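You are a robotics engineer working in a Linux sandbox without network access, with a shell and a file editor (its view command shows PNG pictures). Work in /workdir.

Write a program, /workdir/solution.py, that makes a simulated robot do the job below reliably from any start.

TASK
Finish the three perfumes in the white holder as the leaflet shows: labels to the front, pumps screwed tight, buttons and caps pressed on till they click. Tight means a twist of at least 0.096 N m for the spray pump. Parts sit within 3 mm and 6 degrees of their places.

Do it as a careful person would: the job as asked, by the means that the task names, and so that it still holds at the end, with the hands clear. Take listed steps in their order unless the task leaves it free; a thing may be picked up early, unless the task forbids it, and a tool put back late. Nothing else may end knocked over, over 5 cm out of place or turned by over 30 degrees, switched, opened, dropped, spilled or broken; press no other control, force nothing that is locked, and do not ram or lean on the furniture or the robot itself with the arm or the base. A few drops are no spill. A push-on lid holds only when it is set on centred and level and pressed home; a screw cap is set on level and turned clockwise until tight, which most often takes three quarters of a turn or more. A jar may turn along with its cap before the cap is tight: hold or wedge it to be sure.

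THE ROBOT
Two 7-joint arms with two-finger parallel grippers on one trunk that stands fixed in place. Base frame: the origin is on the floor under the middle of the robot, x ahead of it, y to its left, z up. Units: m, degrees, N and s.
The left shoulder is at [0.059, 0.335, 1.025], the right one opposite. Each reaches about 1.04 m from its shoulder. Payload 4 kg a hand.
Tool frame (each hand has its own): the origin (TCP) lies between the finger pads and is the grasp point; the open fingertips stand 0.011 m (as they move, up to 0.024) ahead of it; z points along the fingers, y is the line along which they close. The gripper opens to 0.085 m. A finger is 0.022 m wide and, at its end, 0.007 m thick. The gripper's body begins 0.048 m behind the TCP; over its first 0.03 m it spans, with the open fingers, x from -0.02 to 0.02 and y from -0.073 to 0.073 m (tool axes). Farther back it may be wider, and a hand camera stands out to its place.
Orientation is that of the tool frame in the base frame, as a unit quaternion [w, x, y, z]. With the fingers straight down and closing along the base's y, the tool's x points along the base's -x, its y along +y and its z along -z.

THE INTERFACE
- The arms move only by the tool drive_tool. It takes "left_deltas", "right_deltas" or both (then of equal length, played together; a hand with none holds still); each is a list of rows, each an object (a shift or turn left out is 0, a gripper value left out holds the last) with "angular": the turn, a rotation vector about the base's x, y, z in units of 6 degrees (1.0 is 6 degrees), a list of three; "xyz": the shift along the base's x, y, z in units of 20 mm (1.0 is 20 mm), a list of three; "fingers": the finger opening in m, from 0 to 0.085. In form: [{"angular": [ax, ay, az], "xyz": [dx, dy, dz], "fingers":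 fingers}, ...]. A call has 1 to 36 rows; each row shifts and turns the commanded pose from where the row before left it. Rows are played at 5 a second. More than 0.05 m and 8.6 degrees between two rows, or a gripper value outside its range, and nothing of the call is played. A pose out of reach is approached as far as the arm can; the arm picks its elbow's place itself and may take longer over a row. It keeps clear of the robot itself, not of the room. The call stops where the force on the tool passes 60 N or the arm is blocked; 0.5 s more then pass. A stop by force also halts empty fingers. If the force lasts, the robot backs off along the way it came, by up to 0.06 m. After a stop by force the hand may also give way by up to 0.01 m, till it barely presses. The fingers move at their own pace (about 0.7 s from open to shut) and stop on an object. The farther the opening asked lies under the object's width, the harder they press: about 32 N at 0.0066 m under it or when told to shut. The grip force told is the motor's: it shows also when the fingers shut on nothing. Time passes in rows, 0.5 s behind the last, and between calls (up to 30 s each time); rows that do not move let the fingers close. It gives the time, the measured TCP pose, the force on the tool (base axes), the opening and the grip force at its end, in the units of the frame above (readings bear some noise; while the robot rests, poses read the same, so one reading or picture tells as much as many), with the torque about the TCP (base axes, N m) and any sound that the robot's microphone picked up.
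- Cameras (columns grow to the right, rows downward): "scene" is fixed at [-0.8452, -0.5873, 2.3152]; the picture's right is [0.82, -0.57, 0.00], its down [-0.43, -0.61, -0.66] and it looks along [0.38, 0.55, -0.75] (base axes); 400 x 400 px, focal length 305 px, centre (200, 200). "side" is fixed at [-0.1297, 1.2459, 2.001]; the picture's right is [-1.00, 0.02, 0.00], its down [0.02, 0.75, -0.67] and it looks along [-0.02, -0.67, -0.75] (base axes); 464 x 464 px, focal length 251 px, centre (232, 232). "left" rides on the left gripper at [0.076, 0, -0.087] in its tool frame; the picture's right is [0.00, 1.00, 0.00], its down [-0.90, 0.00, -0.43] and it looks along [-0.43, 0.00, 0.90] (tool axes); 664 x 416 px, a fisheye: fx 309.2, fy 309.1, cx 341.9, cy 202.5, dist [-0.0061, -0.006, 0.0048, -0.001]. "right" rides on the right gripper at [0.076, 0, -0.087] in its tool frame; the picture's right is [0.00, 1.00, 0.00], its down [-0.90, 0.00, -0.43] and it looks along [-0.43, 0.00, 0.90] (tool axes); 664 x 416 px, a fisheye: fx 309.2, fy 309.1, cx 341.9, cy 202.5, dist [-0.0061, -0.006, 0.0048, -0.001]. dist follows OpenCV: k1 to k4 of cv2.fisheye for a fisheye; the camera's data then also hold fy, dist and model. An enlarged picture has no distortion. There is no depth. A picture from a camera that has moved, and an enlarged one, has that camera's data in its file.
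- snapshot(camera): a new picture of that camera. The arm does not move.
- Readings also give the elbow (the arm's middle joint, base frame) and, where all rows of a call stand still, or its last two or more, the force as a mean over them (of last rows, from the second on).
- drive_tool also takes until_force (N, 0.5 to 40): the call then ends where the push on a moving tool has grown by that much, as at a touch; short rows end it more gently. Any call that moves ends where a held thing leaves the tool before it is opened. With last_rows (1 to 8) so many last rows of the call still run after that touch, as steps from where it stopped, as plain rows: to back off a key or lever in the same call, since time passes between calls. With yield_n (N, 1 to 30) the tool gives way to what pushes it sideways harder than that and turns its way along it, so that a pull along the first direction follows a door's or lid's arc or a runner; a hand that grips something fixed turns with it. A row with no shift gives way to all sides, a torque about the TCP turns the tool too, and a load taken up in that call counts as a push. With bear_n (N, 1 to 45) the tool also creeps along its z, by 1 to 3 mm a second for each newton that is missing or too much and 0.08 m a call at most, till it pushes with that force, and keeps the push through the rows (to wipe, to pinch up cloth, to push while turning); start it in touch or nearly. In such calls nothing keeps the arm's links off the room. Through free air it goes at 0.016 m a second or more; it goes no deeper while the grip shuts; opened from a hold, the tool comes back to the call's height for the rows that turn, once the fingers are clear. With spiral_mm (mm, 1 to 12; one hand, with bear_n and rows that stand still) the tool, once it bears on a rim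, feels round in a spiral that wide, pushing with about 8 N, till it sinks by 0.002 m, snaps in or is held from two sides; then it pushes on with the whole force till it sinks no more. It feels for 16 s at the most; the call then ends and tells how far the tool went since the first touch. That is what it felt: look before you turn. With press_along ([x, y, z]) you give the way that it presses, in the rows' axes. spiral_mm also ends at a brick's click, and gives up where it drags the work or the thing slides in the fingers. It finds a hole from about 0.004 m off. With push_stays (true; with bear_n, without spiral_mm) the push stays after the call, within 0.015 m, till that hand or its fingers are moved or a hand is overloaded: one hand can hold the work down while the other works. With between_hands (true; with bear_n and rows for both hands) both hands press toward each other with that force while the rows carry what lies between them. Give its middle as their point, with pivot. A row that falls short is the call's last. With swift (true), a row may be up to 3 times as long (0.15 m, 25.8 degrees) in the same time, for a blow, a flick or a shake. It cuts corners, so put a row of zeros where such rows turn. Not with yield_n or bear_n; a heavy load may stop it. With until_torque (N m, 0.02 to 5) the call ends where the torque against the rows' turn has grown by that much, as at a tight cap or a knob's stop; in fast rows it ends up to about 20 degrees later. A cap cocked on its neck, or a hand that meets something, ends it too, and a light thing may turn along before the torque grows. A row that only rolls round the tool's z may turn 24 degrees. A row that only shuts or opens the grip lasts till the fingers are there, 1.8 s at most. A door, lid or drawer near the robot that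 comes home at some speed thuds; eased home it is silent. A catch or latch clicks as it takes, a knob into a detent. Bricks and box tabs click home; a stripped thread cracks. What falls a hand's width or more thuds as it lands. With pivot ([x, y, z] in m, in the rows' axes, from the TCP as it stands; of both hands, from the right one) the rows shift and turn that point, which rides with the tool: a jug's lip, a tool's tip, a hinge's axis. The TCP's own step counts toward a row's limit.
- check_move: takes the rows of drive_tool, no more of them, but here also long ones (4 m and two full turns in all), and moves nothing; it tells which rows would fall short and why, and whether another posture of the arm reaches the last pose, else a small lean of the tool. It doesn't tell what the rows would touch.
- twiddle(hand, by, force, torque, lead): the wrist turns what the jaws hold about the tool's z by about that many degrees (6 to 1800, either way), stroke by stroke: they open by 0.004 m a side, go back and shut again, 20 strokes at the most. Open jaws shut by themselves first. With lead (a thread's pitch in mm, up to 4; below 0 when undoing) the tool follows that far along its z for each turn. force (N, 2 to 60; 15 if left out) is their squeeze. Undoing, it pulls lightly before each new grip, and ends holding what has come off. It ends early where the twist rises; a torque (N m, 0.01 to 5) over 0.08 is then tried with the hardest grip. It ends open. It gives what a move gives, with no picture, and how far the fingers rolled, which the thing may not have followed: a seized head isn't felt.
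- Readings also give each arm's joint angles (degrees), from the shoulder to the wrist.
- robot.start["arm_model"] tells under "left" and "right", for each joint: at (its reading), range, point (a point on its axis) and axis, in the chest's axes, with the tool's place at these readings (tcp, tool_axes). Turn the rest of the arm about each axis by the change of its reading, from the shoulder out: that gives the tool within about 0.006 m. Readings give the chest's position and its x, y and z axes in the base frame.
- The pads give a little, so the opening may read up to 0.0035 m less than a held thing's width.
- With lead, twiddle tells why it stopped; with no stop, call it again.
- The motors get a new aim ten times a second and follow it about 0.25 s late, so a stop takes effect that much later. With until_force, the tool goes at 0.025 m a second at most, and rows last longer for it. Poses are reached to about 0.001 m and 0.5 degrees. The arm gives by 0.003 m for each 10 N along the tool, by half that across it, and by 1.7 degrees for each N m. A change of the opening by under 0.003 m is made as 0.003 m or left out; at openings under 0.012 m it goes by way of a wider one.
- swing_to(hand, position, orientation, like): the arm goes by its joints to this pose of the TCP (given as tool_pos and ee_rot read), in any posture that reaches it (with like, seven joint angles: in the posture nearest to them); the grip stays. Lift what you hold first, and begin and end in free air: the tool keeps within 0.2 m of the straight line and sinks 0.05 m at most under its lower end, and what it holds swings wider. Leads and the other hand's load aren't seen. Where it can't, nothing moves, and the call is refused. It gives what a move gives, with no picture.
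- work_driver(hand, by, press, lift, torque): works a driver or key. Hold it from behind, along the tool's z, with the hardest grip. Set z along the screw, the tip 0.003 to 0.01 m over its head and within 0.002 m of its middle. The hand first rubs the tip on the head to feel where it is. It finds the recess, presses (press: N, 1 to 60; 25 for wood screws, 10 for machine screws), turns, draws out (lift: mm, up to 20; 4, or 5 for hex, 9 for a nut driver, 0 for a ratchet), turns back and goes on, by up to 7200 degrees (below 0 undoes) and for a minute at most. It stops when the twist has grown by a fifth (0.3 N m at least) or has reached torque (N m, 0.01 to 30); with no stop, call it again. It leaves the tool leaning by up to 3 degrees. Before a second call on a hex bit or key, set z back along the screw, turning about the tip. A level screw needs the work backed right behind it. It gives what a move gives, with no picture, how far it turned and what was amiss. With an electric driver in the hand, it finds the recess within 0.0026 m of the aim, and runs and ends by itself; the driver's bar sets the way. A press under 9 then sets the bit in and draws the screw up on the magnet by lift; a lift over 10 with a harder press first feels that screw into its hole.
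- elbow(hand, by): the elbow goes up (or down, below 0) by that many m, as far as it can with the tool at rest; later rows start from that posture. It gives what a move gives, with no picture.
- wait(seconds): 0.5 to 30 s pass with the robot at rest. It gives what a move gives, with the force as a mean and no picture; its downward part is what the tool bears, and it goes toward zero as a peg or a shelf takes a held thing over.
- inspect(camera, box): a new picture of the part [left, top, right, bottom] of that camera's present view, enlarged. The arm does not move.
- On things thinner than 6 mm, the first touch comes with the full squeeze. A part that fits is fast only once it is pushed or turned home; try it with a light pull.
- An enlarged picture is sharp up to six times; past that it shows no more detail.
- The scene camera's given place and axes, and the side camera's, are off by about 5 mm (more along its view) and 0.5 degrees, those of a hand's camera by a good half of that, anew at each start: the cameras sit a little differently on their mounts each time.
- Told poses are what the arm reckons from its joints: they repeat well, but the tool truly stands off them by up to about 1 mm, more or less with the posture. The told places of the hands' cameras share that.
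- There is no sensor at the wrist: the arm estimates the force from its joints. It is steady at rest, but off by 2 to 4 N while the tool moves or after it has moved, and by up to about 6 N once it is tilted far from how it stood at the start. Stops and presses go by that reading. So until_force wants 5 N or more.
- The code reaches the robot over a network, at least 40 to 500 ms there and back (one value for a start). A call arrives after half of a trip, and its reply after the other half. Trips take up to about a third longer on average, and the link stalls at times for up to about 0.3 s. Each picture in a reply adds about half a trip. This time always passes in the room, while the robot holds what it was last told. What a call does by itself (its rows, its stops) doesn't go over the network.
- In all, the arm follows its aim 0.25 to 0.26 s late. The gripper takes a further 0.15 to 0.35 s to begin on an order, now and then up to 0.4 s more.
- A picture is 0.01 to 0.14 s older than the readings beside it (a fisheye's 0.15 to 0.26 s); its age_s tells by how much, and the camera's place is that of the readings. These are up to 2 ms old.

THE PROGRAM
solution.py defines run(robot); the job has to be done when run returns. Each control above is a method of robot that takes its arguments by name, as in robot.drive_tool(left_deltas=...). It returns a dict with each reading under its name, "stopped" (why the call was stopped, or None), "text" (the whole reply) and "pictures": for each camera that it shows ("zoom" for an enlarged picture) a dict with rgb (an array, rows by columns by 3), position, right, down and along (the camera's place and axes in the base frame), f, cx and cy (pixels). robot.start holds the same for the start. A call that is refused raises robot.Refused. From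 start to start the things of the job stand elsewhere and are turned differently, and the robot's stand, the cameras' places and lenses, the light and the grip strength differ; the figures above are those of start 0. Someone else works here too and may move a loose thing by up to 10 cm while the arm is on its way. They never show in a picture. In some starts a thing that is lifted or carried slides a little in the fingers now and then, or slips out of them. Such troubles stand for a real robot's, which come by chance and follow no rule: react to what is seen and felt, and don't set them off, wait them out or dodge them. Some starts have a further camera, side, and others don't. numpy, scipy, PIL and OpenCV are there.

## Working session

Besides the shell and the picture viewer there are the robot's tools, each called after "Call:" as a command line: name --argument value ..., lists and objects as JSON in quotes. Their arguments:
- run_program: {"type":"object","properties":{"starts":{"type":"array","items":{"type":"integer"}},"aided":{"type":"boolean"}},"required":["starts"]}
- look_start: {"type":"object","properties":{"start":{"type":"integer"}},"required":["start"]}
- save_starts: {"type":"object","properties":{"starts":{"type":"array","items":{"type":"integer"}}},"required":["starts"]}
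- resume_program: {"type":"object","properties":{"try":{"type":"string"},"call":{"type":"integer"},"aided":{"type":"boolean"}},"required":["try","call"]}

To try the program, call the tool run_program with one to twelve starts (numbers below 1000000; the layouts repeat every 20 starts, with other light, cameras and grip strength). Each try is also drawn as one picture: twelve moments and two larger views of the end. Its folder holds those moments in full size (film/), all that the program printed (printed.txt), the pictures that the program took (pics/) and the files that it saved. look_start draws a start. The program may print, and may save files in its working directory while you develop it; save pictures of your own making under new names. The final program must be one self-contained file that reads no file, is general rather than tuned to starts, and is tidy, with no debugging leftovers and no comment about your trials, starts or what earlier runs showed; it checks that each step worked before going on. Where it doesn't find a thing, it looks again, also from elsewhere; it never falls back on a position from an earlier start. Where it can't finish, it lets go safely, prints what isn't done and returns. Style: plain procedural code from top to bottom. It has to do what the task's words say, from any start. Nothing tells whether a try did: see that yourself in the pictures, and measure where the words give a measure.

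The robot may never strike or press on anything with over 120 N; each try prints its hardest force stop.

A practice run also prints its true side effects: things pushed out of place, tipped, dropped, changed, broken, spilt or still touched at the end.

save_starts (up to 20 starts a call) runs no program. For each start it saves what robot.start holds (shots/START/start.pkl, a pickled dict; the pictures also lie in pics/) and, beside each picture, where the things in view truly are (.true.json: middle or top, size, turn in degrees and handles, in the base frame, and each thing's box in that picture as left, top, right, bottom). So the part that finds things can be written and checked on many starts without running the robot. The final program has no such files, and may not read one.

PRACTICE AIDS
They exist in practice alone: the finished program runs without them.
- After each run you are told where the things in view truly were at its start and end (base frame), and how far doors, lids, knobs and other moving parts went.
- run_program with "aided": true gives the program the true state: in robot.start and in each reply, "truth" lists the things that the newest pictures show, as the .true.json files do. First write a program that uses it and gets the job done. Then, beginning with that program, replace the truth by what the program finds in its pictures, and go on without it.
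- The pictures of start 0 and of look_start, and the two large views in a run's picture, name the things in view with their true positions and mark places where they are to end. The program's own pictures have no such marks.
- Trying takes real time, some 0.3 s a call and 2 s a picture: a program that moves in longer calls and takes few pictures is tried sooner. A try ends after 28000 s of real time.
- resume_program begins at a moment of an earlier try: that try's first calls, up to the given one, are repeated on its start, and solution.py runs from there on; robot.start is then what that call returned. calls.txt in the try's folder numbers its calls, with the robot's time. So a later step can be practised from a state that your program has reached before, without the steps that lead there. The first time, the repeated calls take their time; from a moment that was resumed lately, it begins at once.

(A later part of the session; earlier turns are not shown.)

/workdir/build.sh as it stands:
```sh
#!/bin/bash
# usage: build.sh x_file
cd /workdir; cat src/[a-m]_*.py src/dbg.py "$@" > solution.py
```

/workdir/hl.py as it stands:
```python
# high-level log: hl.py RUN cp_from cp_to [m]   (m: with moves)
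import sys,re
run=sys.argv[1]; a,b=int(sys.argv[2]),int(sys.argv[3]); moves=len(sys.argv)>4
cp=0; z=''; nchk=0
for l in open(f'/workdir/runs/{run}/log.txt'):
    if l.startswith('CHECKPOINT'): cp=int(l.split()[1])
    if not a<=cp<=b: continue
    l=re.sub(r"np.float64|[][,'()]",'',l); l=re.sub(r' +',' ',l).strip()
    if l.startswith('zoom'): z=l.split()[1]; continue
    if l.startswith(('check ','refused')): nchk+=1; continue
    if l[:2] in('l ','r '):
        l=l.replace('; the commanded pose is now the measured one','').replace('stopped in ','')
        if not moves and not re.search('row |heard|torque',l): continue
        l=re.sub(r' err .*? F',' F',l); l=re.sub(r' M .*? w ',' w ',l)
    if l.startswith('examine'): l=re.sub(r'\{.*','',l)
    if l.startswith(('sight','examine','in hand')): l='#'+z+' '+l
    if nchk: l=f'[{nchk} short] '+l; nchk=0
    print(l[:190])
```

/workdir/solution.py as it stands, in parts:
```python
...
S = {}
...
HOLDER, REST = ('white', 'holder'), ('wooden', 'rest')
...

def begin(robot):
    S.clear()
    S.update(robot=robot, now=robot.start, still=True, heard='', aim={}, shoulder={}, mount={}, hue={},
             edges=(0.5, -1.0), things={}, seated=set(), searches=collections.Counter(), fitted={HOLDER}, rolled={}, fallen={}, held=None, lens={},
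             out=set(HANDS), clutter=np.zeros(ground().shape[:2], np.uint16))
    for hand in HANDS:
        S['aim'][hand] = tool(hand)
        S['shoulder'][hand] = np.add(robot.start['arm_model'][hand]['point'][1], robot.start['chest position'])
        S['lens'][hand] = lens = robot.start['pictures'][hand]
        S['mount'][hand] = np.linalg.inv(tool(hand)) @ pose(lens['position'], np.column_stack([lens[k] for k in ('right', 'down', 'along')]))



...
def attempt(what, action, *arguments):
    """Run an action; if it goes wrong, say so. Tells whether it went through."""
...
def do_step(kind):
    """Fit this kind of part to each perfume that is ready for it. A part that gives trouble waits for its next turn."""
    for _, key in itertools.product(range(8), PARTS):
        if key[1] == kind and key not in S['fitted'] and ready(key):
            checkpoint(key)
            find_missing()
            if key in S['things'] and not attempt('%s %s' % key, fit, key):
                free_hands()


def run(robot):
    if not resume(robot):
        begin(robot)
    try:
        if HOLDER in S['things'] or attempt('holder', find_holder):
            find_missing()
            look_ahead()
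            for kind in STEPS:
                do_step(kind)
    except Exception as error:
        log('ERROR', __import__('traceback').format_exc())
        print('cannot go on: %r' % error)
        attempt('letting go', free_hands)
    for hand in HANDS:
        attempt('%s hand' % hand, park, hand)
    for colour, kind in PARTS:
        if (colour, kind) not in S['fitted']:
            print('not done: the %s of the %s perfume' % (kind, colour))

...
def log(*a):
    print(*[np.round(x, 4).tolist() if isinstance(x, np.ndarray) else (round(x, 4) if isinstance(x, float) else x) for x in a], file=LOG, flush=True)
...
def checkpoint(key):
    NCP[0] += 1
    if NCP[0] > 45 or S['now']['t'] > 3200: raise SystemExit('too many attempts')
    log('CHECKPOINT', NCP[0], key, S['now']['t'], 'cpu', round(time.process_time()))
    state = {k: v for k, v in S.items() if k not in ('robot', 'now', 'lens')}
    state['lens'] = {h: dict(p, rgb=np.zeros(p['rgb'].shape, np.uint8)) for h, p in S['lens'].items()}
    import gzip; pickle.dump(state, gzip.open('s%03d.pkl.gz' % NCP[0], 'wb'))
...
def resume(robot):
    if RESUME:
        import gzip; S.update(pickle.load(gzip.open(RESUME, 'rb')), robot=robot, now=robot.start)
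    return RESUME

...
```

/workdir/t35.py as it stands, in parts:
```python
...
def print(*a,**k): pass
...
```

```bash
cd /workdir && cat src/j_handle.py
```

```text
# ------------------------------------------------------ picking up and setting down

def refit(view, key, T, rise):
    """Fit a thing that should be near T, and at its height within about `rise` mm.

    Gives (pose, clearness); the clearness is NaN if other things hide it."""
    kind = key[1]
    view = among(view, {other: T for other, T in S['things'].items() if other not in own_stack(key)})
    if S['held']:
        view['covers'].append((SHAPES[S['held'][0][1]], view['tool'] @ S['held'][1]))
    if len(outline(view, form_of(kind, T), T, 0.001)[0]) < 25:
        log('sight', key, 'hidden')
        return T, np.nan
    turn = 10 if kind in STEPS else 0.5
    near = fit_near([view], kind, T, 0.005, turn)[1]
    found, clear, evidence = refine([view], form_of(kind, T), near, pose(middle(kind, near)), (3, 3, rise, 0, 0, turn / 2), 0.0015)
    log('sight', key, found[:3, 3], np.round(1000 * (found - T)[:3, 3], 1), clear, round(evidence * 1000))
    return found, clear * (evidence > 0.006)


def sight(hand, key, T, rise=0.3, centre=None):
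    """Find a thing near T in a new picture from where the hand is."""
    form = form_of(key[1], T)
    S['tag'] = 'sight', key, T, rise
    centre = place(T, form['centre']) if centre is None else centre
    return refit(zoom(hand, centre, min(0.13, 0.02 + 2.3 * form['radius'])), key, T, rise)


def look_in_hand(hand):
    """Measure how the part lies between the pads now; tells whether it shows there."""
    key, hold = S['held']
    form, U = SHAPES[key[1]], tool(hand)
    S['tag'] = 'held', key, hold
    view = zoom(hand, place(U @ hold, form['centre']), 0.02 + 2.3 * form['radius'])
    U = tool(hand)
    axes = U @ pose(middle(key[1], hold) * [1, 0, 1], rot(Y, -41))
    fits = [(*refine([view], form, U @ hold, axes, (2, 0.4, 1, 0.7, 2, 0.7), 0.001), 1.15)]
    # It may have slid or turned between the pads; of fits that are as good, the nearest counts.
    far = min(0.024, form['radius'])
    shifts = np.array([(x, y, 0) for x in np.arange(-far, far, 0.0006) for y in (-0.0006, 0, 0.0006)]) @ axes[:3, :3].T
    for depth in np.arange(-4, 7) / 6:
        poses = [nudged(U @ hold, axes, np.array([0, 0, depth * far / MM, 0, turn, 0])) for turn in range(-24, 25, 3)]
        T = search([view], form, poses, shifts, 0.0006)[1]
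        fits.append((*refine([view], form, T, axes, (2, 0.4, 1.5, 0.7, 3, 0.7), 0.001), 1 - 0.2 * abs(depth)))
    T, clear, _, _ = max(fits, key=lambda fit: fit[2] * fit[3] if fit[2] > 0 else -1)
    if key[1] == 'pump':
        poses = [nudged(T, T @ pose(0.01 * Z), np.r_[0, 0, 0, lean * unit(np.cross(Z, U[:3, 1] @ T[:3, :3]))]) for lean in np.arange(-5, 5.1, 0.5)]
        T, clear, _ = refine([view], form, search([view], form, poses, np.zeros((1, 3)), 0.0006)[1], axes, (1, 0.4, 1, 0.7, 1, 0.7), 0.001)
    change = np.linalg.inv(axes) @ T @ np.linalg.inv(U @ hold) @ axes
    log('in hand', key, np.round(1000 * change[:3, 3], 1), np.round(rotvec(change[:3, :3]), 1), round(clear, 2), 'first', round(fits[0][1], 2), [round(1000 * f[2]) for f in fits])
    if clear > 0.33:
        S['held'] = key, np.linalg.inv(U) @ T
    return clear > 0.33


def reach_for(hand, key, U, rise=0.3):
    """From above the grasp U, bring the open fingers round a part, following it by sight."""
    grasp = np.linalg.inv(S['things'][key]) @ U
    for stages in ((0.012, 0.004, 0), (0,), (0,), ()):
        T, clear = sight(hand, key, S['things'][key], rise)
        if clear < 0.35:
            if key not in S['seated']:
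                del S['things'][key]
            raise Trouble('it is no longer there')
        S['things'][key], U = T, T @ grasp
        miss = np.linalg.inv(U) @ tool(hand)
        if (abs(miss[:3, 3]) < (0.001, 0.0015, 0.001)).all() and angle_between(U, tool(hand)) < 4:
            return
        creep(hand, [moved(U, height * way_out(U)) for height in stages], until_force=9)
    if (tool(hand) - U)[2, 3] > 0.002:
        raise Trouble('the fingers met something on the way down')


def holding(hand):
    return S['span'] - 0.0025 < width(hand) < S['span'] + 0.002


def pick(hand, key, way, U):
    grasp = np.linalg.inv(S['things'][key]) @ U
    reach_for(hand, key, U)
    S['span'] = way['span']
    grip(hand, max(0, way['span'] - 0.004))
    if not holding(hand):
        grip(hand, way['opening'])
        way['cost'] += 1
        raise Trouble('the fingers did not close on it')
    # The pads centre the part and square it up.
    S['origin'] = S['things'].pop(key)
    hold = np.linalg.inv(tool(hand)) @ S['origin']
    point = place(hold, grasp[:3, 3])
    S['held'] = key, pose(point * [1, 0, 1], swing((hold @ grasp)[:3, 1], Y)) @ pose(-point) @ hold


def draw_back(hand):
    U = tool(hand)
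    drive(hand, [moved(U, 0.012 * way_out(U)), over(hand, U)], 0.015)


def let_go(hand, T, opening):
    """Open the fingers round a part that now rests at T, and draw them back."""
    S['things'][S['held'][0]], S['held'] = T, None
    grip(hand, opening)
    draw_back(hand)


def fetch(key, to_seat):
    """Pick a part up, if a hand can; gives the hand, its opening, the pose for the part and whether that is its seat."""
    T = S['things'][key]
    plans = [(*plan, True) for plan in direct_plans(key, T)] if to_seat else []
    for patient in (False, True):
        if patient or not plans or plans[0][0] > 3.3:
            plans = sorted(plans + [(plan[0] + 1, *plan[1:], False) for plan in relay_plans(key, T)], key=lambda plan: plan[0])
        maps = skylines([key])
        for cost, hand, way, U, V, final in plans[:15]:
            hold = np.linalg.inv(U) @ T
            away = V[:3, :3] @ way['away'] if final else 0.02 * way_out(V)
            points = np.vstack([hand_points(way['span']), part_points(key[1], hold)])
            carry = next(ways(hand, U, moved(V, away), maps, points, True), None)
            log('plan', key, cost, hand, final, way['span'], way['opening'], np.round(hand_angles(U[:3, :3])), np.round(hand_angles(V[:3, :3])), np.round(1000 * way['G'][:3, 3]), bool(carry))
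            if carry:
                use(hand)
                if travel(hand, over(hand, U), [U, *thinned(carry), V, aloft(hand, V)], way['opening']):
                    pick(hand, key, way, U)
                    return hand, way['opening'], V @ np.linalg.inv(U) @ T, final
        plans = plans[15:]
    return None


def set_down(hand, opening, T):
    """Bring the held part to rest at T on the table."""
    V = T @ np.linalg.inv(S['held'][1])
    if not travel(hand, moved(V, 0.02 * way_out(V)), [V]):
        return False
    if width(hand) > 0.01:
        look_in_hand(hand)
    V = T @ np.linalg.inv(S['held'][1])
    creep(hand, [moved(V, 0.006 * way_out(V))], until_force=8)
    creep(hand, [moved(V, -0.0005 * Z)], 0.002, until_force=6)
    let_go(hand, T, opening)
    return True


def put_aside(hand):
    """Set the held part down where it came from, or wherever there is room."""
    key, hold = S['held']
    way = dict(G=np.linalg.inv(hold), span=S['span'], opening=round(S['span'] + 0.011, 3), kind=key[1])
    maps = skylines()
    places = free_places(key, tool(hand)[:3, 3]) + ([S['origin']] if S['origin'][2, 3] < TABLE + 0.05 else [])
    options = [(cost, U) for T in places for cost, side, U in stances(T, way, maps) if side == hand]
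    drive(hand, [moved(S['aim'][hand], 0.01 * Z)], 0.01)
    any(set_down(hand, way['opening'], U @ hold) for _, U in sorted(options, key=lambda option: option[0])[:40])


# ------------------------------------------------------------ fitting parts

def seating_pose(key, T, below):
    """The tool pose that puts the held part, now at T, on its seat; a round part keeps its turn."""
    target = seat(key, below)
    if key[1] != 'bottle':
        target = pose(target[:3, 3], swing(T[:3, 2], Z) @ T[:3, :3])
    return target @ np.linalg.inv(S['held'][1])


def line_up(hand, key, T):
    """Hover beside the seat and measure the part in the fingers and what it goes on; gives the seating pose."""
    below = support(key)
    for _ in range(3):
        V = seating_pose(key, T, S['things'][below])
        hover = moved(V, stand_off(key[1], V, S['held'][1], S['span']))
        if np.linalg.norm((hover - tool(hand))[:3, 3]) < 0.07 and angle_between(hover, tool(hand)) < 30:
            creep(hand, [at_height(tool(hand), max(hover[2, 3], tool(hand)[2, 3])), hover])
        elif not travel(hand, hover, [V]):
            raise Trouble('its place cannot be reached')
        if holding(hand) and key[1] != 'pump':
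            grip(hand, S['span'] - 0.01)
        if not holding(hand) or not look_in_hand(hand):
            raise Trouble('it slipped out')
        known = S['things'][below]
        found, clear = sight(hand, below, known, 0.8, seat(key)[:3, 3] if below == HOLDER else None)
        if clear < 0.4 or np.linalg.norm((found - known)[:3, 3]) > (0.007 if below == HOLDER else 0.0045):
            found = known
        S['things'][below] = at_height(found, known[2, 3])
        T = tool(hand) @ S['held'][1]
        V = seating_pose(key, T, found)
        if angle_between(V, tool(hand)) < 5:
            break
    pads = place(V, hand_points(S['span'])[:400])
    if pads[:, 2].min() < seat(key, found)[2, 3] + {'bottle': 22, 'pump': -2, 'button': -1.7, 'cap': 2}[key[1]] * MM:
        raise Trouble('it has slid too far in the fingers')
    return V


def short_of(hand, V):
    return (tool(hand) - V)[2, 3] / MM


def insert(hand, kind, V):
    """Lower the held part onto its seat and push; tells whether it went home. A button or cap must click."""
    entry = SEATS[kind][2]
    S['heard'] = ''
    creep(hand, [moved(V, (entry + height) * MM * Z) for height in (10, 6, 2.5)])
    log('   miss', np.round(1000 * (tool(hand) - V)[:3, 3], 1))
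    # Each stage: the height to go to, the step (both in mm) and the force that ends it.
    stages = {'bottle': ((11, 1.5, 8), (-1.5, 3, 8)), 'pump': ((58, 2, 7), (18, 5, 7), (9, 2, 7), (1.5, 1.5, 7)),
              'button': ((-8, 1, 10),), 'cap': ((18, 5, 9), (-10, 1.5, 13))}[kind]
    all(creep(hand, [moved(V, height * MM * Z)], step * MM, until_force=newtons) for height, step, newtons in stages)
    if kind == 'bottle' and short_of(hand, V) > 6:
        rows = [{'xyz': [0, 0, 0]}] * 3
        note(hand, S['robot'].drive_tool(**{hand + '_deltas': rows}, bear_n=10, spiral_mm=4, press_along=[0, 0, -1]))
    if kind in ('bottle', 'pump'):
        log('insert', kind, np.round(1000 * (tool(hand) - V)[:3, 3], 1))
        return short_of(hand, V) < 6.5
    if 'snap' not in S['heard'] and -3 < short_of(hand, V) < 3:
        drive(hand, [moved(V, -0.014 * Z)], 0.001, until_force=15)
    log('insert', kind, np.round(1000 * (tool(hand) - V)[:3, 3], 1), S['heard'])
    if 'snap' not in S['heard']:
        # It may still catch as the push eases; then it must not be lifted any farther.
        S['aim'][hand] = pressed = tool(hand)
        drive(hand, [moved(pressed, 0.006 * Z)], 0.002)
        rest(hand)
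        if 'snap' in S['heard']:
            drive(hand, [pressed], 0.002, until_force=6)
    return 'snap' in S['heard']


def put_in_place(hand, key, opening, T):
    """Seat the held part and let go of it. If it does not go in where it is seen, try round about."""
    kind = key[1]
    for x, y in ((0, 0), (0, 0), (1, 0), (-1, 0), (0, 1), (0, -1)):
        V = line_up(hand, key, T)
        T = V @ S['held'][1]
        aside = rot(Z, hand_angles(V[:3, :3])[0]) @ (x, y, 0) * (1.2 if kind == 'button' else 2) * MM
        home = insert(hand, kind, moved(V, aside))
        if not holding(hand):
            raise Trouble('it slipped out')
        if home:
            S['seated'].add(key)
            return let_go(hand, seat(key), opening)
        S['aim'][hand] = tool(hand)
        drive(hand, [moved(at_height(tool(hand), V[2, 3]), (SEATS[kind][2] + 10) * MM * Z)], 0.01)
    raise Trouble('it does not go into its place')


def screw(key):
    """Take a pump that sits on its bottle from above, and screw it tight."""
    way = dict(G=pad_pose(0.0222, 0, 0.003, 0.011), span=0.0222, opening=0.033, kind='pump')
    T = S['things'][key]
    options = stances(T, way, skylines(own_stack(key)))
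    for _, hand, U in sorted(options, key=lambda stance: stance[0] + 0.3 * (stance[1] not in S['out']))[:12]:
        use(hand)
        if travel(hand, over(hand, U), [U], way['opening']):
            break
    else:
        raise Trouble('no hand can take it from above')
    reach_for(hand, key, U, 2)
    for _ in range(3):
        reply = note(hand, S['robot'].twiddle(hand=hand, by=900, force=20, torque=0.16, lead=2))
        S['rolled'][key] = S['rolled'].get(key, 0) + abs(reply['fingers rolled'])
        if reply['stopped'] and S['rolled'][key] > 540:
            break
    grip(hand, way['opening'])
    draw_back(hand)
    if 'torque asked' not in (reply['stopped'] or ''):
        raise Trouble('it does not get tight')


def confirm(key, rise=0.0):
    """Look whether a part sits on its seat, or `rise` above it; if it does not, it has to be found anew."""
    kind, hand = key[1], min(S['out'])
    T = moved(seat(key), rise * Z)
    for sides in ((), (180, 150, 210), (90, 270, 120, 240)):
        if sides:
            S['tag'] = 'sight', key, T, 2
            found, clear = refit(peer(middle(kind, T), sides, 35, 0.04 + 2.4 * form_of(kind, T)['radius'], own_stack(key)), key, T, 2)
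        elif np.linalg.norm((tool(hand) - T)[:3, 3]) < 0.15:
            found, clear = sight(hand, key, T, 2)
        else:
            continue
        if clear > 0.4 and (abs(found - T)[:3, 3] < (0.0045, 0.0045, 0.003)).all():
            S['things'][key] = at_height(found, T[2, 3])
            return
    S['seated'].discard(key)
    S['things'].pop(key)
    raise Trouble('it does not sit in its place')


def check_label(key):
    """Look from the front whether a bottle in its pocket shows its label; if not, it has to come out again."""
    T = S['things'][key]
    S['tag'] = key
    found = close_fit(among(peer(middle('bottle', T), (180, 160, 200), 35, 0.16, [key]), others(key)), 'bottle', T)[0]
    log('label', key, found[:3, 0])
    if found[0, 0] < -0.9:
        S['seated'].discard(key)
        S['things'][key] = reversed_ends('bottle', T)
        raise Trouble('its label faces the back')


def bring(key, to_seat):
    """Take a part to its seat, or else to a better place on the table; tells whether a hand could take it."""
    locate(key)
    plan = fetch(key, to_seat)
    if plan:
        hand, opening, T, final = plan
        if final:
            put_in_place(hand, key, opening, T)
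        elif not set_down(hand, opening, T):
            raise Trouble('it cannot be set down')
    return bool(plan)


def ready(key):
    return all((key[0], earlier) in S['fitted'] for earlier in STEPS[:STEPS.index(key[1])])


def push(key):
    """Push a part a little way along the table with shut fingers; tells whether a hand could."""
    for _, hand, U, shift in push_plans(key)[:20]:
        use(hand)
        log('push', key, hand, np.round(hand_angles(U[:3, :3])), U[:3, 3], shift)
        if travel(hand, over(hand, U), [U, moved(U, shift), over(hand, moved(U, shift))], 0.0):
            if creep(hand, [moved(U, height * Z) for height in (0.03, 0.012, 0)], until_force=8):
                drive(hand, [moved(S['aim'][hand], 1.15 * shift)], 0.003, until_force=10)
                S['things'][key] = moved(S['things'][key], (tool(hand) - U)[:3, 3] * [0.87, 0.87, 0])
            draw_back(hand)
            return True
    return False


def make_room(key):
    """Take away a loose part that hems this one in, or else push this one clear."""
    gaps = {other: np.linalg.norm(middle(other[1], T) - middle(key[1], S['things'][key]))
            for other, T in others(key).items() if other in PARTS and other not in S['seated']}
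    near = [other for other in sorted(gaps, key=gaps.get) if gaps[other] < 0.13]
    culprits = [] if takeable(key) else [other for other in near if takeable(key, [other])]
    for other in culprits + [key] * (key[1] != 'bottle') + near:
        if push(key) if other == key else bring(other, other[1] == key[1] and ready(other)):
            return
    raise Trouble('no hand can take it where it is')


def clear_away(key):
    """Set a part down where it has room, after making room to take it if need be."""
    for _ in range(3):
        if bring(key, False):
            return
        make_room(key)


def fit(key):
    """Bring one part from the table to its place and make it fast, or take it a step nearer to that."""
    if key not in S['seated'] and not bring(key, True):
        make_room(key)
    if key in S['seated']:
        if key[1] == 'pump':
            confirm(key, 0.0035 * (key not in S['rolled']))
            screw(key)
        confirm(key)
        if key[1] == 'bottle':
            check_label(key)
        S['fitted'].add(key)
```

```bash
cd /workdir && cat > strip.py <<'EOF'
import glob, re, sys
text = ''.join(open(f).read() for f in sorted(glob.glob('src/[a-m]_*.py')) if 'dbg' not in f)
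out = []
for line in text.split('\n'):
    s = line.strip()
    if s.startswith(('log(', "S['tag']", 'checkpoint(', 'change = np.linalg.inv(axes) @ T')):
        continue
    out.append(line)
text = '\n'.join(out)
def sub(a, b):
    global text
    assert text.count(a) == 1, (a, text.count(a))
    text = text.replace(a, b)
sub("    if not resume(robot):\n        begin(robot)\n", "    begin(robot)\n")
sub("if HOLDER in S['things'] or attempt('holder'", "if attempt('holder'")
sub("for cost, hand, way, U, V, final in plans[:15]:", "for _, hand, way, U, V, final in plans[:15]:")
text = re.sub(r'\n{4,}', '\n\n\n', text)
text = re.sub(r'([^\n])\n\n# -----', r'\1\n\n\n# -----', text)
text = text.rstrip('\n') + '\n'
compile(text, 'solution.py', 'exec')
open(sys.argv[1], 'w').write(text)
print(len(text.split('\n')), 'lines', max(len(l) for l in text.split('\n')))
EOF
python strip.py /tmp/final.py && python -m pyflakes /tmp/final.py; head -5 /tmp/final.py; grep -n "log(\|tag\|resume\|checkpoint\|open(" /tmp/final.py; cat ov.sh; ./build.sh; tail -3 solution.py
```

```text
1804 lines 149
import collections
import contextlib
import functools
import itertools

186:def creep(hand, stages, step=0.02, **options):
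188:    for T in stages:
439:    logs = np.log(cv2.GaussianBlur(view['rgb'].astype(np.float32), (0, 0), blur) + 12)
1433:    for stages in ((0.012, 0.004, 0), (0,), (0,), ()):
1443:        creep(hand, [moved(U, height * way_out(U)) for height in stages], until_force=9)
1575:    # Each stage: the height to go to, the step (both in mm) and the force that ends it.
1576:    stages = {'bottle': ((11, 1.5, 8), (-1.5, 3, 8)), 'pump': ((58, 2, 7), (18, 5, 7), (9, 2, 7), (1.5, 1.5, 7)),
1578:    all(creep(hand, [moved(V, height * MM * Z)], step * MM, until_force=newtons) for height, step, newtons in stages)
#!/bin/bash
# one line per checkpoint
for r in "$@"; do echo "== $r"; python hl.py $r 1 40 | sed -E 's/^\[[0-9]+ short\] //' | awk '/^CHECK/{printf "\n%s %s %s %d:",$2,$3,$4,$5} /^insert/{printf " %s%s",$5,($6?"*":"")} /^plan/{if($NF=="True")printf " %s",substr($5,1,1) substr($6,1,1)} /^TROUBLE/{$1="";$2="";$3="";printf " T:%s",$0}' | tr -d "'(),[]" | cut -c1-210; done
    if RESUME:
        import gzip; S.update(pickle.load(gzip.open(RESUME, 'rb')), robot=robot, now=robot.start)
    return RESUME
python3.13: No module named pyflakes
```

Call:
run_program --starts '[68,69,70,71,72,73,74,75,76,77,78,79]'

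```text
start 68: the program ran to its end; ended at 1046 s after 620 calls; force stops 0; side effects: none; picture: runs/033_start68/film.png
truly, at the start (base frame, m): square bottle middle [0.634, 0.322, 0.78], turned 36.0 degrees; square bottle middle [0.763, 0.147, 0.78], turned 118.0 degrees; square bottle middle [0.697, 0.439, 0.78], turned -97.0 degrees; spray pump middle [0.547, -0.272, 0.787], turned -96.0 degrees; spray button middle [0.562, 0.101, 0.746], turned 100.0 degrees; tall overcap middle [0.755, -0.204, 0.756], turned -127.0 degrees; spray pump middle [0.616, 0.05, 0.758], turned -63.0 degrees; spray button middle [0.543, 0.039, 0.746], turned -98.0 degrees; tall overcap middle [0.625, -0.03, 0.756], turned -28.0 degrees; spray pump middle [0.553, -0.214, 0.787], turned -96.0 degrees; spray button middle [0.596, 0.197, 0.746], turned 39.0 degrees; tall overcap middle [0.51, 0.09, 0.756], turned -120.0 degrees; pump rest middle [0.553, -0.214, 0.77], turned -96.0 degrees
truly, at the end (base frame, m): square bottle middle [0.685, 0.21, 0.788], turned -89.0 degrees; square bottle middle [0.685, 0.13, 0.788], turned -89.0 degrees; square bottle middle [0.685, 0.05, 0.788], turned -89.0 degrees; spray pump middle [0.685, 0.21, 0.802], turned -58.0 degrees; spray button middle [0.685, 0.21, 0.845], turned -167.0 degrees; tall overcap middle [0.685, 0.21, 0.84], turned -175.0 degrees; spray pump middle [0.685, 0.13, 0.802], turned 170.0 degrees; spray button middle [0.685, 0.13, 0.845], turned 164.0 degrees; tall overcap middle [0.685, 0.13, 0.84], turned -169.0 degrees; spray pump middle [0.685, 0.05, 0.802], turned -74.0 degrees; spray button middle [0.685, 0.05, 0.845], turned 142.0 degrees; tall overcap middle [0.685, 0.05, 0.84], turned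 -151.0 degrees; pressure gauge middle [0.605, 0.615, 0.766], turned -90.0 degrees; gauge rest middle [0.605, 0.615, 0.748], turned -90.0 degrees; inlet frame middle [0.565, 0.75, 0.746], turned -90.0 degrees; pump rest middle [0.553, -0.214, 0.77], turned -96.0 degrees
green cap: it is no longer there

start 69: the program ran to its end; ended at 1144 s after 613 calls; force stops 0; side effects: none; picture: runs/033_start69/film.png
truly, at the start (base frame, m): square bottle middle [0.65, 0.378, 0.78], turned 139.0 degrees; square bottle middle [0.751, 0.238, 0.78], turned 16.0 degrees; square bottle middle [0.711, 0.301, 0.78], turned -35.0 degrees; spray pump middle [0.586, -0.392, 0.757], turned -16.0 degrees; spray button middle [0.522, 0.048, 0.746], turned 93.0 degrees; tall overcap middle [0.72, -0.288, 0.756], turned 8.0 degrees; spray pump middle [0.554, -0.109, 0.758], turned 158.0 degrees; spray button middle [0.612, -0.039, 0.748], turned -93.0 degrees; tall overcap middle [0.509, -0.368, 0.756], turned -173.0 degrees; spray pump middle [0.589, -0.277, 0.787], turned -95.0 degrees; spray button middle [0.632, 0.221, 0.746], turned -155.0 degrees; tall overcap middle [0.652, -0.124, 0.756], turned -59.0 degrees; pump rest middle [0.589, -0.277, 0.77], turned -95.0 degrees
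truly, at the end (base frame, m): square bottle middle [0.685, 0.11, 0.788], turned -89.0 degrees; square bottle middle [0.686, 0.029, 0.788], turned -90.0 degrees; square bottle middle [0.685, -0.05, 0.788], turned -90.0 degrees; spray pump middle [0.685, 0.11, 0.802], turned -180.0 degrees; spray button middle [0.685, 0.11, 0.845], turned -162.0 degrees; tall overcap middle [0.685, 0.11, 0.84], turned -177.0 degrees; spray pump middle [0.686, 0.029, 0.802], turned -165.0 degrees; spray button middle [0.686, 0.029, 0.845], turned -95.0 degrees; tall overcap middle [0.686, 0.029, 0.84], turned -165.0 degrees; spray pump middle [0.685, -0.05, 0.802], turned -74.0 degrees; spray button middle [0.685, -0.05, 0.845], turned 164.0 degrees; tall overcap middle [0.685, -0.05, 0.84], turned -160.0 degrees; pressure gauge middle [0.605, 0.515, 0.766], turned -90.0 degrees; gauge rest middle [0.605, 0.515, 0.748], turned -90.0 degrees; inlet frame middle [0.565, 0.65, 0.746], turned -90.0 degrees; inlet frame middle [0.655, 0.65, 0.746], turned -90.0 degrees

start 70: the program ran to its end; ended at 2002 s after 1134 calls; force stops 0; side effects: none; picture: runs/033_start70/film.png
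truly, at the start (base frame, m): square bottle middle [0.653, 0.209, 0.78], turned 143.0 degrees; square bottle middle [0.555, 0.146, 0.78], turned 30.0 degrees; square bottle middle [0.768, 0.197, 0.78], turned -52.0 degrees; spray pump middle [0.584, -0.42, 0.787], turned -87.0 degrees; spray button middle [0.569, -0.142, 0.748], turned -127.0 degrees; tall overcap middle [0.697, -0.339, 0.756], turned 30.0 degrees; spray pump middle [0.549, -0.27, 0.758], turned 161.0 degrees; spray button middle [0.547, -0.206, 0.746], turned 99.0 degrees; tall overcap middle [0.519, -0.418, 0.756], turned -3.0 degrees; spray pump middle [0.581, -0.362, 0.787], turned -87.0 degrees; spray button middle [0.533, -0.032, 0.748], turned -64.0 degrees; tall overcap middle [0.653, -0.424, 0.756], turned 64.0 degrees; pump rest middle [0.581, -0.362, 0.77], turned -87.0 degrees
truly, at the end (base frame, m): square bottle middle [0.685, 0.06, 0.788], turned -89.0 degrees; square bottle middle [0.685, -0.02, 0.788], turned -88.0 degrees; square bottle middle [0.684, -0.101, 0.788], turned -90.0 degrees; spray pump middle [0.685, 0.06, 0.802], turned -44.0 degrees; spray button middle [0.685, 0.06, 0.845], turned -112.0 degrees; tall overcap middle [0.685, 0.06, 0.84], turned 179.0 degrees; spray pump middle [0.685, -0.02, 0.802], turned -168.0 degrees; spray button middle [0.685, -0.02, 0.845], turned -161.0 degrees; tall overcap middle [0.685, -0.02, 0.84], turned -162.0 degrees; spray pump middle [0.684, -0.101, 0.802], turned -75.0 degrees; spray button middle [0.684, -0.101, 0.845], turned -79.0 degrees; tall overcap middle [0.684, -0.101, 0.84], turned -175.0 degrees; pressure gauge middle [0.605, 0.465, 0.766], turned -90.0 degrees; inlet frame middle [0.565, 0.6, 0.746], turned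 -90.0 degrees; gauge rest middle [0.605, 0.465, 0.748], turned -90.0 degrees; pump rest middle [0.581, -0.362, 0.77], turned -87.0 degrees
green pump: no hand can take it where it is
green pump: it is no longer there
green pump: no hand can take it where it is
green pump: no hand can take it where it is

start 71: the program ran to its end; ended at 1136 s after 652 calls; force stops 0; side effects: none; picture: runs/033_start71/film.png
truly, at the start (base frame, m): square bottle middle [0.52, 0.249, 0.78], turned -85.0 degrees; square bottle middle [0.581, 0.095, 0.78], turned -3.0 degrees; square bottle middle [0.59, 0.523, 0.78], turned 129.0 degrees; spray pump middle [0.665, -0.211, 0.757], turned -63.0 degrees; spray button middle [0.526, 0.193, 0.746], turned -130.0 degrees; tall overcap middle [0.766, 0.046, 0.756], turned 44.0 degrees; spray pump middle [0.574, -0.008, 0.757], turned -67.0 degrees; spray button middle [0.57, 0.274, 0.748], turned -94.0 degrees; tall overcap middle [0.775, 0.241, 0.756], turned 2.0 degrees; spray pump middle [0.658, -0.082, 0.787], turned -90.0 degrees; spray button middle [0.587, 0.228, 0.746], turned 175.0 degrees; tall overcap middle [0.542, -0.072, 0.756], turned -164.0 degrees; pump rest middle [0.658, -0.082, 0.77], turned -90.0 degrees
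truly, at the end (base frame, m): square bottle middle [0.685, 0.31, 0.788], turned -91.0 degrees; square bottle middle [0.685, 0.23, 0.788], turned -89.0 degrees; square bottle middle [0.685, 0.15, 0.788], turned -89.0 degrees; spray pump middle [0.685, 0.31, 0.803], turned -146.0 degrees; spray button middle [0.685, 0.31, 0.846], turned 178.0 degrees; tall overcap middle [0.685, 0.31, 0.84], turned 173.0 degrees; spray pump middle [0.685, 0.23, 0.802], turned -170.0 degrees; spray button middle [0.685, 0.23, 0.845], turned -120.0 degrees; tall overcap middle [0.685, 0.23, 0.84], turned 173.0 degrees; spray pump middle [0.685, 0.15, 0.802], turned -74.0 degrees; spray button middle [0.685, 0.15, 0.845], turned 165.0 degrees; tall overcap middle [0.685, 0.15, 0.84], turned 165.0 degrees; pressure gauge middle [0.605, 0.715, 0.766], turned -90.0 degrees; gauge rest middle [0.605, 0.715, 0.748], turned -90.0 degrees
green button: it is no longer there

start 72: the program ran to its end; ended at 1300 s after 644 calls; force stops 0; side effects: none; picture: runs/033_start72/film.png
truly, at the start (base frame, m): square bottle middle [0.671, 0.406, 0.78], turned -78.0 degrees; square bottle middle [0.748, 0.176, 0.78], turned -113.0 degrees; square bottle middle [0.582, 0.532, 0.78], turned -104.0 degrees; spray pump middle [0.619, -0.285, 0.757], turned -63.0 degrees; spray button middle [0.544, 0.117, 0.746], turned 13.0 degrees; tall overcap middle [0.511, -0.109, 0.756], turned 54.0 degrees; spray pump middle [0.582, -0.083, 0.787], turned -87.0 degrees; spray button middle [0.573, 0.066, 0.746], turned -171.0 degrees; tall overcap middle [0.51, -0.224, 0.756], turned -104.0 degrees; spray pump middle [0.586, -0.141, 0.787], turned -87.0 degrees; spray button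 middle [0.589, 0.254, 0.746], turned 86.0 degrees; tall overcap middle [0.701, -0.16, 0.756], turned -24.0 degrees; pump rest middle [0.586, -0.141, 0.77], turned -87.0 degrees; pressure gauge middle [0.605, 0.615, 0.766], turned -90.0 degrees
truly, at the end (base frame, m): square bottle middle [0.685, 0.21, 0.788], turned -88.0 degrees; square bottle middle [0.685, 0.13, 0.788], turned -88.0 degrees; square bottle middle [0.685, 0.05, 0.788], turned -89.0 degrees; spray pump middle [0.685, 0.21, 0.802], turned -165.0 degrees; spray button middle [0.685, 0.21, 0.845], turned 172.0 degrees; tall overcap middle [0.685, 0.21, 0.84], turned 137.0 degrees; spray pump middle [0.685, 0.13, 0.802], turned -58.0 degrees; spray button middle [0.685, 0.13, 0.845], turned -167.0 degrees; tall overcap middle [0.685, 0.13, 0.84], turned -168.0 degrees; spray pump middle [0.685, 0.05, 0.802], turned -75.0 degrees; spray button middle [0.685, 0.05, 0.845], turned 166.0 degrees; tall overcap middle [0.685, 0.05, 0.84], turned -155.0 degrees; pressure gauge middle [0.605, 0.615, 0.766], turned -90.0 degrees; gauge rest middle [0.605, 0.615, 0.748], turned -90.0 degrees; inlet frame middle [0.565, 0.75, 0.746], turned -90.0 degrees; inlet frame middle [0.655, 0.75, 0.746], turned -90.0 degrees
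green button: it is no longer there

start 73: the program ran to its end; ended at 1269 s after 640 calls; force stops 0; side effects: none; picture: runs/033_start73/film.png
truly, at the start (base frame, m): square bottle middle [0.79, 0.163, 0.78], turned -87.0 degrees; square bottle middle [0.712, 0.399, 0.78], turned 95.0 degrees; square bottle middle [0.552, 0.167, 0.78], turned 118.0 degrees; spray pump middle [0.561, -0.306, 0.757], turned -81.0 degrees; spray button middle [0.521, -0.019, 0.746], turned -124.0 degrees; tall overcap middle [0.609, -0.051, 0.756], turned 48.0 degrees; spray pump middle [0.56, -0.17, 0.758], turned -172.0 degrees; spray button middle [0.556, -0.053, 0.746], turned 172.0 degrees; tall overcap middle [0.775, -0.097, 0.756], turned -98.0 degrees; spray pump middle [0.696, -0.174, 0.787], turned -87.0 degrees; spray button middle [0.602, 0.123, 0.746], turned 152.0 degrees; tall overcap middle [0.587, 0.049, 0.756], turned -52.0 degrees; pump rest middle [0.696, -0.174, 0.77], turned -87.0 degrees
truly, at the end (base frame, m): square bottle middle [0.685, 0.16, 0.788], turned -89.0 degrees; square bottle middle [0.685, 0.08, 0.788], turned -89.0 degrees; square bottle middle [0.685, -0.001, 0.788], turned -89.0 degrees; spray pump middle [0.685, 0.16, 0.802], turned -166.0 degrees; spray button middle [0.685, 0.16, 0.845], turned 163.0 degrees; tall overcap middle [0.685, 0.16, 0.84], turned 171.0 degrees; spray pump middle [0.685, 0.08, 0.802], turned 170.0 degrees; spray button middle [0.685, 0.08, 0.845], turned -144.0 degrees; tall overcap middle [0.685, 0.08, 0.84], turned -161.0 degrees; spray pump middle [0.685, -0.001, 0.802], turned -74.0 degrees; spray button middle [0.685, -0.001, 0.845], turned 92.0 degrees; tall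 overcap middle [0.685, -0.001, 0.84], turned -149.0 degrees; pressure gauge middle [0.605, 0.565, 0.766], turned -90.0 degrees; gauge rest middle [0.605, 0.565, 0.748], turned -90.0 degrees; inlet frame middle [0.565, 0.7, 0.746], turned -90.0 degrees; inlet frame middle [0.655, 0.7, 0.746], turned -90.0 degrees
purple button: it is no longer there

start 74: the program ran to its end; ended at 1460 s after 858 calls; force stops 0; side effects: none; picture: runs/033_start74/film.png
truly, at the start (base frame, m): square bottle middle [0.796, 0.099, 0.78], turned 143.0 degrees; square bottle middle [0.773, 0.351, 0.78], turned -29.0 degrees; square bottle middle [0.76, 0.212, 0.78], turned 116.0 degrees; spray pump middle [0.637, -0.346, 0.758], turned 126.0 degrees; spray button middle [0.616, 0.089, 0.748], turned -59.0 degrees; tall overcap middle [0.721, -0.142, 0.756], turned -176.0 degrees; spray pump middle [0.557, -0.091, 0.758], turned 148.0 degrees; spray button middle [0.562, -0.007, 0.746], turned 61.0 degrees; tall overcap middle [0.722, -0.067, 0.756], turned -171.0 degrees; spray pump middle [0.575, -0.23, 0.787], turned -90.0 degrees; spray button middle [0.581, 0.069, 0.746], turned -59.0 degrees; tall overcap middle [0.828, -0.256, 0.756], turned 31.0 degrees; pump rest middle [0.575, -0.23, 0.77], turned -90.0 degrees
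truly, at the end (base frame, m): square bottle middle [0.685, 0.16, 0.788], turned -88.0 degrees; square bottle middle [0.685, 0.08, 0.788], turned -89.0 degrees; square bottle middle [0.685, -0.001, 0.788], turned -89.0 degrees; spray pump middle [0.685, 0.16, 0.802], turned -180.0 degrees; spray button middle [0.685, 0.16, 0.845], turned -104.0 degrees; tall overcap middle [0.685, 0.16, 0.84], turned -177.0 degrees; spray pump middle [0.685, 0.08, 0.802], turned 172.0 degrees; spray button middle [0.685, 0.08, 0.845], turned 165.0 degrees; tall overcap middle [0.598, 0.329, 0.763], turned -165.0 degrees; spray pump middle [0.685, -0.001, 0.802], turned -74.0 degrees; spray button middle [0.685, -0.001, 0.845], turned 162.0 degrees; tall overcap middle [0.685, -0.001, 0.84], turned -150.0 degrees; pressure gauge middle [0.605, 0.565, 0.766], turned -90.0 degrees; gauge rest middle [0.605, 0.565, 0.748], turned -90.0 degrees; inlet frame middle [0.565, 0.7, 0.746], turned -90.0 degrees; inlet frame middle [0.655, 0.7, 0.746], turned -90.0 degrees
pink button: it is no longer there
green cap: it does not go into its place
not done: the cap of the green perfume

start 75: the program ran to its end; ended at 1103 s after 620 calls; force stops 0; side effects: none; picture: runs/033_start75/film.png
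truly, at the start (base frame, m): square bottle middle [0.565, 0.203, 0.78], turned 14.0 degrees; square bottle middle [0.778, 0.0, 0.78], turned 152.0 degrees; square bottle middle [0.579, 0.384, 0.78], turned -35.0 degrees; spray pump middle [0.623, -0.277, 0.787], turned -79.0 degrees; spray button middle [0.608, 0.138, 0.746], turned 76.0 degrees; tall overcap middle [0.745, -0.194, 0.756], turned -101.0 degrees; spray pump middle [0.593, -0.089, 0.758], turned -62.0 degrees; spray button middle [0.511, 0.119, 0.748], turned -79.0 degrees; tall overcap middle [0.784, -0.067, 0.756], turned 87.0 degrees; spray pump middle [0.612, -0.22, 0.787], turned -79.0 degrees; spray button middle [0.588, 0.078, 0.748], turned -78.0 degrees; tall overcap middle [0.605, 0.032, 0.756], turned 88.0 degrees; pump rest middle [0.612, -0.22, 0.77], turned -79.0 degrees
truly, at the end (base frame, m): square bottle middle [0.685, 0.16, 0.788], turned -89.0 degrees; square bottle middle [0.685, 0.08, 0.788], turned -89.0 degrees; square bottle middle [0.684, 0.0, 0.788], turned -90.0 degrees; spray pump middle [0.685, 0.16, 0.802], turned -45.0 degrees; spray button middle [0.685, 0.16, 0.845], turned 150.0 degrees; tall overcap middle [0.685, 0.16, 0.84], turned -173.0 degrees; spray pump middle [0.685, 0.08, 0.802], turned 179.0 degrees; spray button middle [0.685, 0.08, 0.845], turned -77.0 degrees; tall overcap middle [0.685, 0.08, 0.84], turned 176.0 degrees; spray pump middle [0.684, 0.0, 0.803], turned -56.0 degrees; spray button middle [0.684, 0.0, 0.846], turned -47.0 degrees; tall overcap middle [0.684, 0.0, 0.84], turned 158.0 degrees; pressure gauge middle [0.605, 0.565, 0.766], turned -90.0 degrees; gauge rest middle [0.605, 0.565, 0.748], turned -90.0 degrees; inlet frame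 middle [0.565, 0.7, 0.746], turned -90.0 degrees; inlet frame middle [0.655, 0.7, 0.746], turned -90.0 degrees

start 76: the program ran to its end; ended at 1392 s after 632 calls; force stops 0; side effects: none; picture: runs/033_start76/film.png
truly, at the start (base frame, m): square bottle middle [0.689, 0.338, 0.78], turned 112.0 degrees; square bottle middle [0.558, 0.149, 0.78], turned 8.0 degrees; square bottle middle [0.594, 0.332, 0.78], turned -75.0 degrees; spray pump middle [0.559, -0.368, 0.787], turned -93.0 degrees; spray button middle [0.533, -0.044, 0.746], turned -22.0 degrees; tall overcap middle [0.744, -0.121, 0.756], turned 56.0 degrees; spray pump middle [0.589, -0.154, 0.758], turned 134.0 degrees; spray button middle [0.571, 0.018, 0.746], turned 3.0 degrees; tall overcap middle [0.747, -0.23, 0.756], turned 22.0 degrees; spray pump middle [0.564, -0.253, 0.787], turned -107.0 degrees; spray button middle [0.566, 0.056, 0.746], turned 5.0 degrees; tall overcap middle [0.662, -0.181, 0.756], turned -179.0 degrees; pump rest middle [0.562, -0.311, 0.77], turned -93.0 degrees
truly, at the end (base frame, m): square bottle middle [0.685, 0.11, 0.788], turned -89.0 degrees; square bottle middle [0.685, 0.03, 0.788], turned -89.0 degrees; square bottle middle [0.685, -0.05, 0.788], turned -89.0 degrees; spray pump middle [0.685, 0.11, 0.802], turned -59.0 degrees; spray button middle [0.685, 0.11, 0.845], turned 167.0 degrees; tall overcap middle [0.685, 0.11, 0.84], turned 179.0 degrees; spray pump middle [0.685, 0.03, 0.802], turned 170.0 degrees; spray button middle [0.685, 0.03, 0.845], turned 165.0 degrees; tall overcap middle [0.685, 0.03, 0.84], turned -180.0 degrees; spray pump middle [0.685, -0.05, 0.803], turned -84.0 degrees; spray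 button middle [0.685, -0.05, 0.846], turned 165.0 degrees; tall overcap middle [0.685, -0.05, 0.84], turned -151.0 degrees; pressure gauge middle [0.605, 0.515, 0.766], turned -90.0 degrees; gauge rest middle [0.605, 0.515, 0.748], turned -90.0 degrees; inlet frame middle [0.565, 0.65, 0.746], turned -90.0 degrees; pump rest middle [0.562, -0.311, 0.77], turned -93.0 degrees

start 77: the program ran to its end; ended at 1247 s after 764 calls; force stops 0; side effects: none; picture: runs/033_start77/film.png
truly, at the start (base frame, m): square bottle middle [0.589, 0.257, 0.78], turned 8.0 degrees; square bottle middle [0.76, 0.285, 0.78], turned 136.0 degrees; square bottle middle [0.547, 0.428, 0.78], turned -108.0 degrees; spray pump middle [0.688, -0.26, 0.787], turned -66.0 degrees; spray button middle [0.572, 0.208, 0.746], turned 14.0 degrees; tall overcap middle [0.811, -0.172, 0.756], turned -124.0 degrees; spray pump middle [0.542, -0.035, 0.758], turned 123.0 degrees; spray button middle [0.545, 0.135, 0.746], turned 63.0 degrees; tall overcap middle [0.518, -0.194, 0.756], turned 85.0 degrees; spray pump middle [0.665, -0.207, 0.787], turned -66.0 degrees; spray button middle [0.614, 0.198, 0.746], turned 108.0 degrees; tall overcap middle [0.641, -0.072, 0.756], turned 172.0 degrees; pump rest middle [0.665, -0.207, 0.77], turned -66.0 degrees
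truly, at the end (base frame, m): square bottle middle [0.685, 0.21, 0.788], turned -88.0 degrees; square bottle middle [0.685, 0.13, 0.788], turned -89.0 degrees; square bottle middle [0.685, 0.049, 0.788], turned -89.0 degrees; spray pump middle [0.685, 0.21, 0.802], turned -28.0 degrees; spray button middle [0.685, 0.21, 0.845], turned -174.0 degrees; tall overcap middle [0.685, 0.21, 0.84], turned 170.0 degrees; spray pump middle [0.685, 0.13, 0.803], turned 174.0 degrees; spray button middle [0.685, 0.13, 0.846], turned 169.0 degrees; tall overcap middle [0.685, 0.13, 0.84], turned -168.0 degrees; spray pump middle [0.685, 0.049, 0.802], turned -44.0 degrees; spray button middle [0.685, 0.049, 0.845], turned 149.0 degrees; tall overcap middle [0.685, 0.049, 0.84], turned -76.0 degrees; pressure gauge middle [0.605, 0.615, 0.766], turned -90.0 degrees; gauge rest middle [0.605, 0.615, 0.748], turned -90.0 degrees; inlet frame middle [0.565, 0.75, 0.746], turned -90.0 degrees; inlet frame middle [0.655, 0.75, 0.746], turned -90.0 degrees
purple button: a move was stopped: stopped in row 10 (left hand): the held thing left the tool; the commanded pose is now the measured one
purple button: it has slid too far in the fingers

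start 78: the program ran to its end; ended at 1101 s after 631 calls; force stops 0; side effects: none; picture: runs/033_start78/film.png
truly, at the start (base frame, m): square bottle middle [0.598, 0.169, 0.78], turned 139.0 degrees; square bottle middle [0.651, 0.322, 0.78], turned -143.0 degrees; square bottle middle [0.606, 0.432, 0.78], turned -90.0 degrees; spray pump middle [0.562, -0.26, 0.787], turned -84.0 degrees; spray button middle [0.561, 0.104, 0.746], turned -10.0 degrees; tall overcap middle [0.672, -0.158, 0.756], turned -50.0 degrees; spray pump middle [0.596, -0.006, 0.758], turned 159.0 degrees; spray button middle [0.517, 0.095, 0.746], turned 40.0 degrees; tall overcap middle [0.768, 0.049, 0.756], turned 68.0 degrees; spray pump middle [0.556, -0.202, 0.787], turned -84.0 degrees; spray button middle [0.544, 0.241, 0.746], turned 107.0 degrees; tall overcap middle [0.808, 0.171, 0.756], turned -174.0 degrees; pump rest middle [0.556, -0.202, 0.77], turned -84.0 degrees; pressure gauge middle [0.605, 0.615, 0.766], turned -90.0 degrees; gauge rest middle [0.605, 0.615, 0.748], turned -90.0 degrees
truly, at the end (base frame, m): square bottle middle [0.685, 0.21, 0.788], turned -89.0 degrees; square bottle middle [0.685, 0.13, 0.788], turned -89.0 degrees; square bottle middle [0.685, 0.05, 0.788], turned -90.0 degrees; spray pump middle [0.685, 0.21, 0.802], turned -45.0 degrees; spray button middle [0.685, 0.21, 0.845], turned 166.0 degrees; tall overcap middle [0.685, 0.21, 0.84], turned -165.0 degrees; spray pump middle [0.685, 0.13, 0.802], turned 138.0 degrees; spray button middle [0.685, 0.13, 0.845], turned 169.0 degrees; tall overcap middle [0.685, 0.13, 0.84], turned 159.0 degrees; spray pump middle [0.685, 0.05, 0.802], turned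 -60.0 degrees; spray button middle [0.685, 0.05, 0.845], turned 164.0 degrees; tall overcap middle [0.685, 0.05, 0.84], turned 155.0 degrees; pressure gauge middle [0.605, 0.615, 0.766], turned -90.0 degrees; gauge rest middle [0.605, 0.615, 0.748], turned -90.0 degrees; inlet frame middle [0.565, 0.75, 0.746], turned -90.0 degrees; inlet frame middle [0.655, 0.75, 0.746], turned -90.0 degrees

start 79: the program ran to its end; ended at 1187 s after 639 calls; force stops 0; side effects: none; picture: runs/033_start79/film.png
truly, at the start (base frame, m): square bottle middle [0.716, 0.403, 0.78], turned -17.0 degrees; square bottle middle [0.576, 0.239, 0.78], turned -53.0 degrees; square bottle middle [0.625, 0.41, 0.78], turned -66.0 degrees; spray pump middle [0.608, -0.242, 0.787], turned -82.0 degrees; spray button middle [0.604, 0.066, 0.746], turned 131.0 degrees; tall overcap middle [0.764, 0.085, 0.756], turned -78.0 degrees; spray pump middle [0.583, -0.061, 0.757], turned 81.0 degrees; spray button middle [0.528, 0.022, 0.746], turned -64.0 degrees; tall overcap middle [0.702, -0.176, 0.756], turned -69.0 degrees; spray pump middle [0.599, -0.184, 0.787], turned -82.0 degrees; spray button middle [0.555, 0.17, 0.746], turned 21.0 degrees; tall overcap middle [0.608, 0.013, 0.756], turned 118.0 degrees; pump rest middle [0.599, -0.184, 0.77], turned -82.0 degrees; pressure gauge middle [0.605, 0.515, 0.766], turned -90.0 degrees; gauge rest middle [0.605, 0.515, 0.748], turned -90.0 degrees
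truly, at the end (base frame, m): square bottle middle [0.685, 0.11, 0.788], turned -89.0 degrees; square bottle middle [0.685, 0.03, 0.788], turned -89.0 degrees; square bottle middle [0.685, -0.05, 0.788], turned -88.0 degrees; spray pump middle [0.685, 0.11, 0.802], turned -59.0 degrees; spray button middle [0.685, 0.11, 0.845], turned -165.0 degrees; tall overcap middle [0.685, 0.11, 0.84], turned -86.0 degrees; spray pump middle [0.685, 0.03, 0.802], turned 105.0 degrees; spray button middle [0.685, 0.03, 0.845], turned 170.0 degrees; tall overcap middle [0.685, 0.03, 0.84], turned -178.0 degrees; spray pump middle [0.685, -0.05, 0.802], turned -73.0 degrees; spray button middle [0.685, -0.05, 0.845], turned 166.0 degrees; tall overcap middle [0.685, -0.05, 0.84], turned 158.0 degrees; pressure gauge middle [0.605, 0.515, 0.766], turned -90.0 degrees; gauge rest middle [0.605, 0.515, 0.748], turned -90.0 degrees; inlet frame middle [0.565, 0.65, 0.746], turned -90.0 degrees; inlet frame middle [0.655, 0.65, 0.746], turned -90.0 degrees
```

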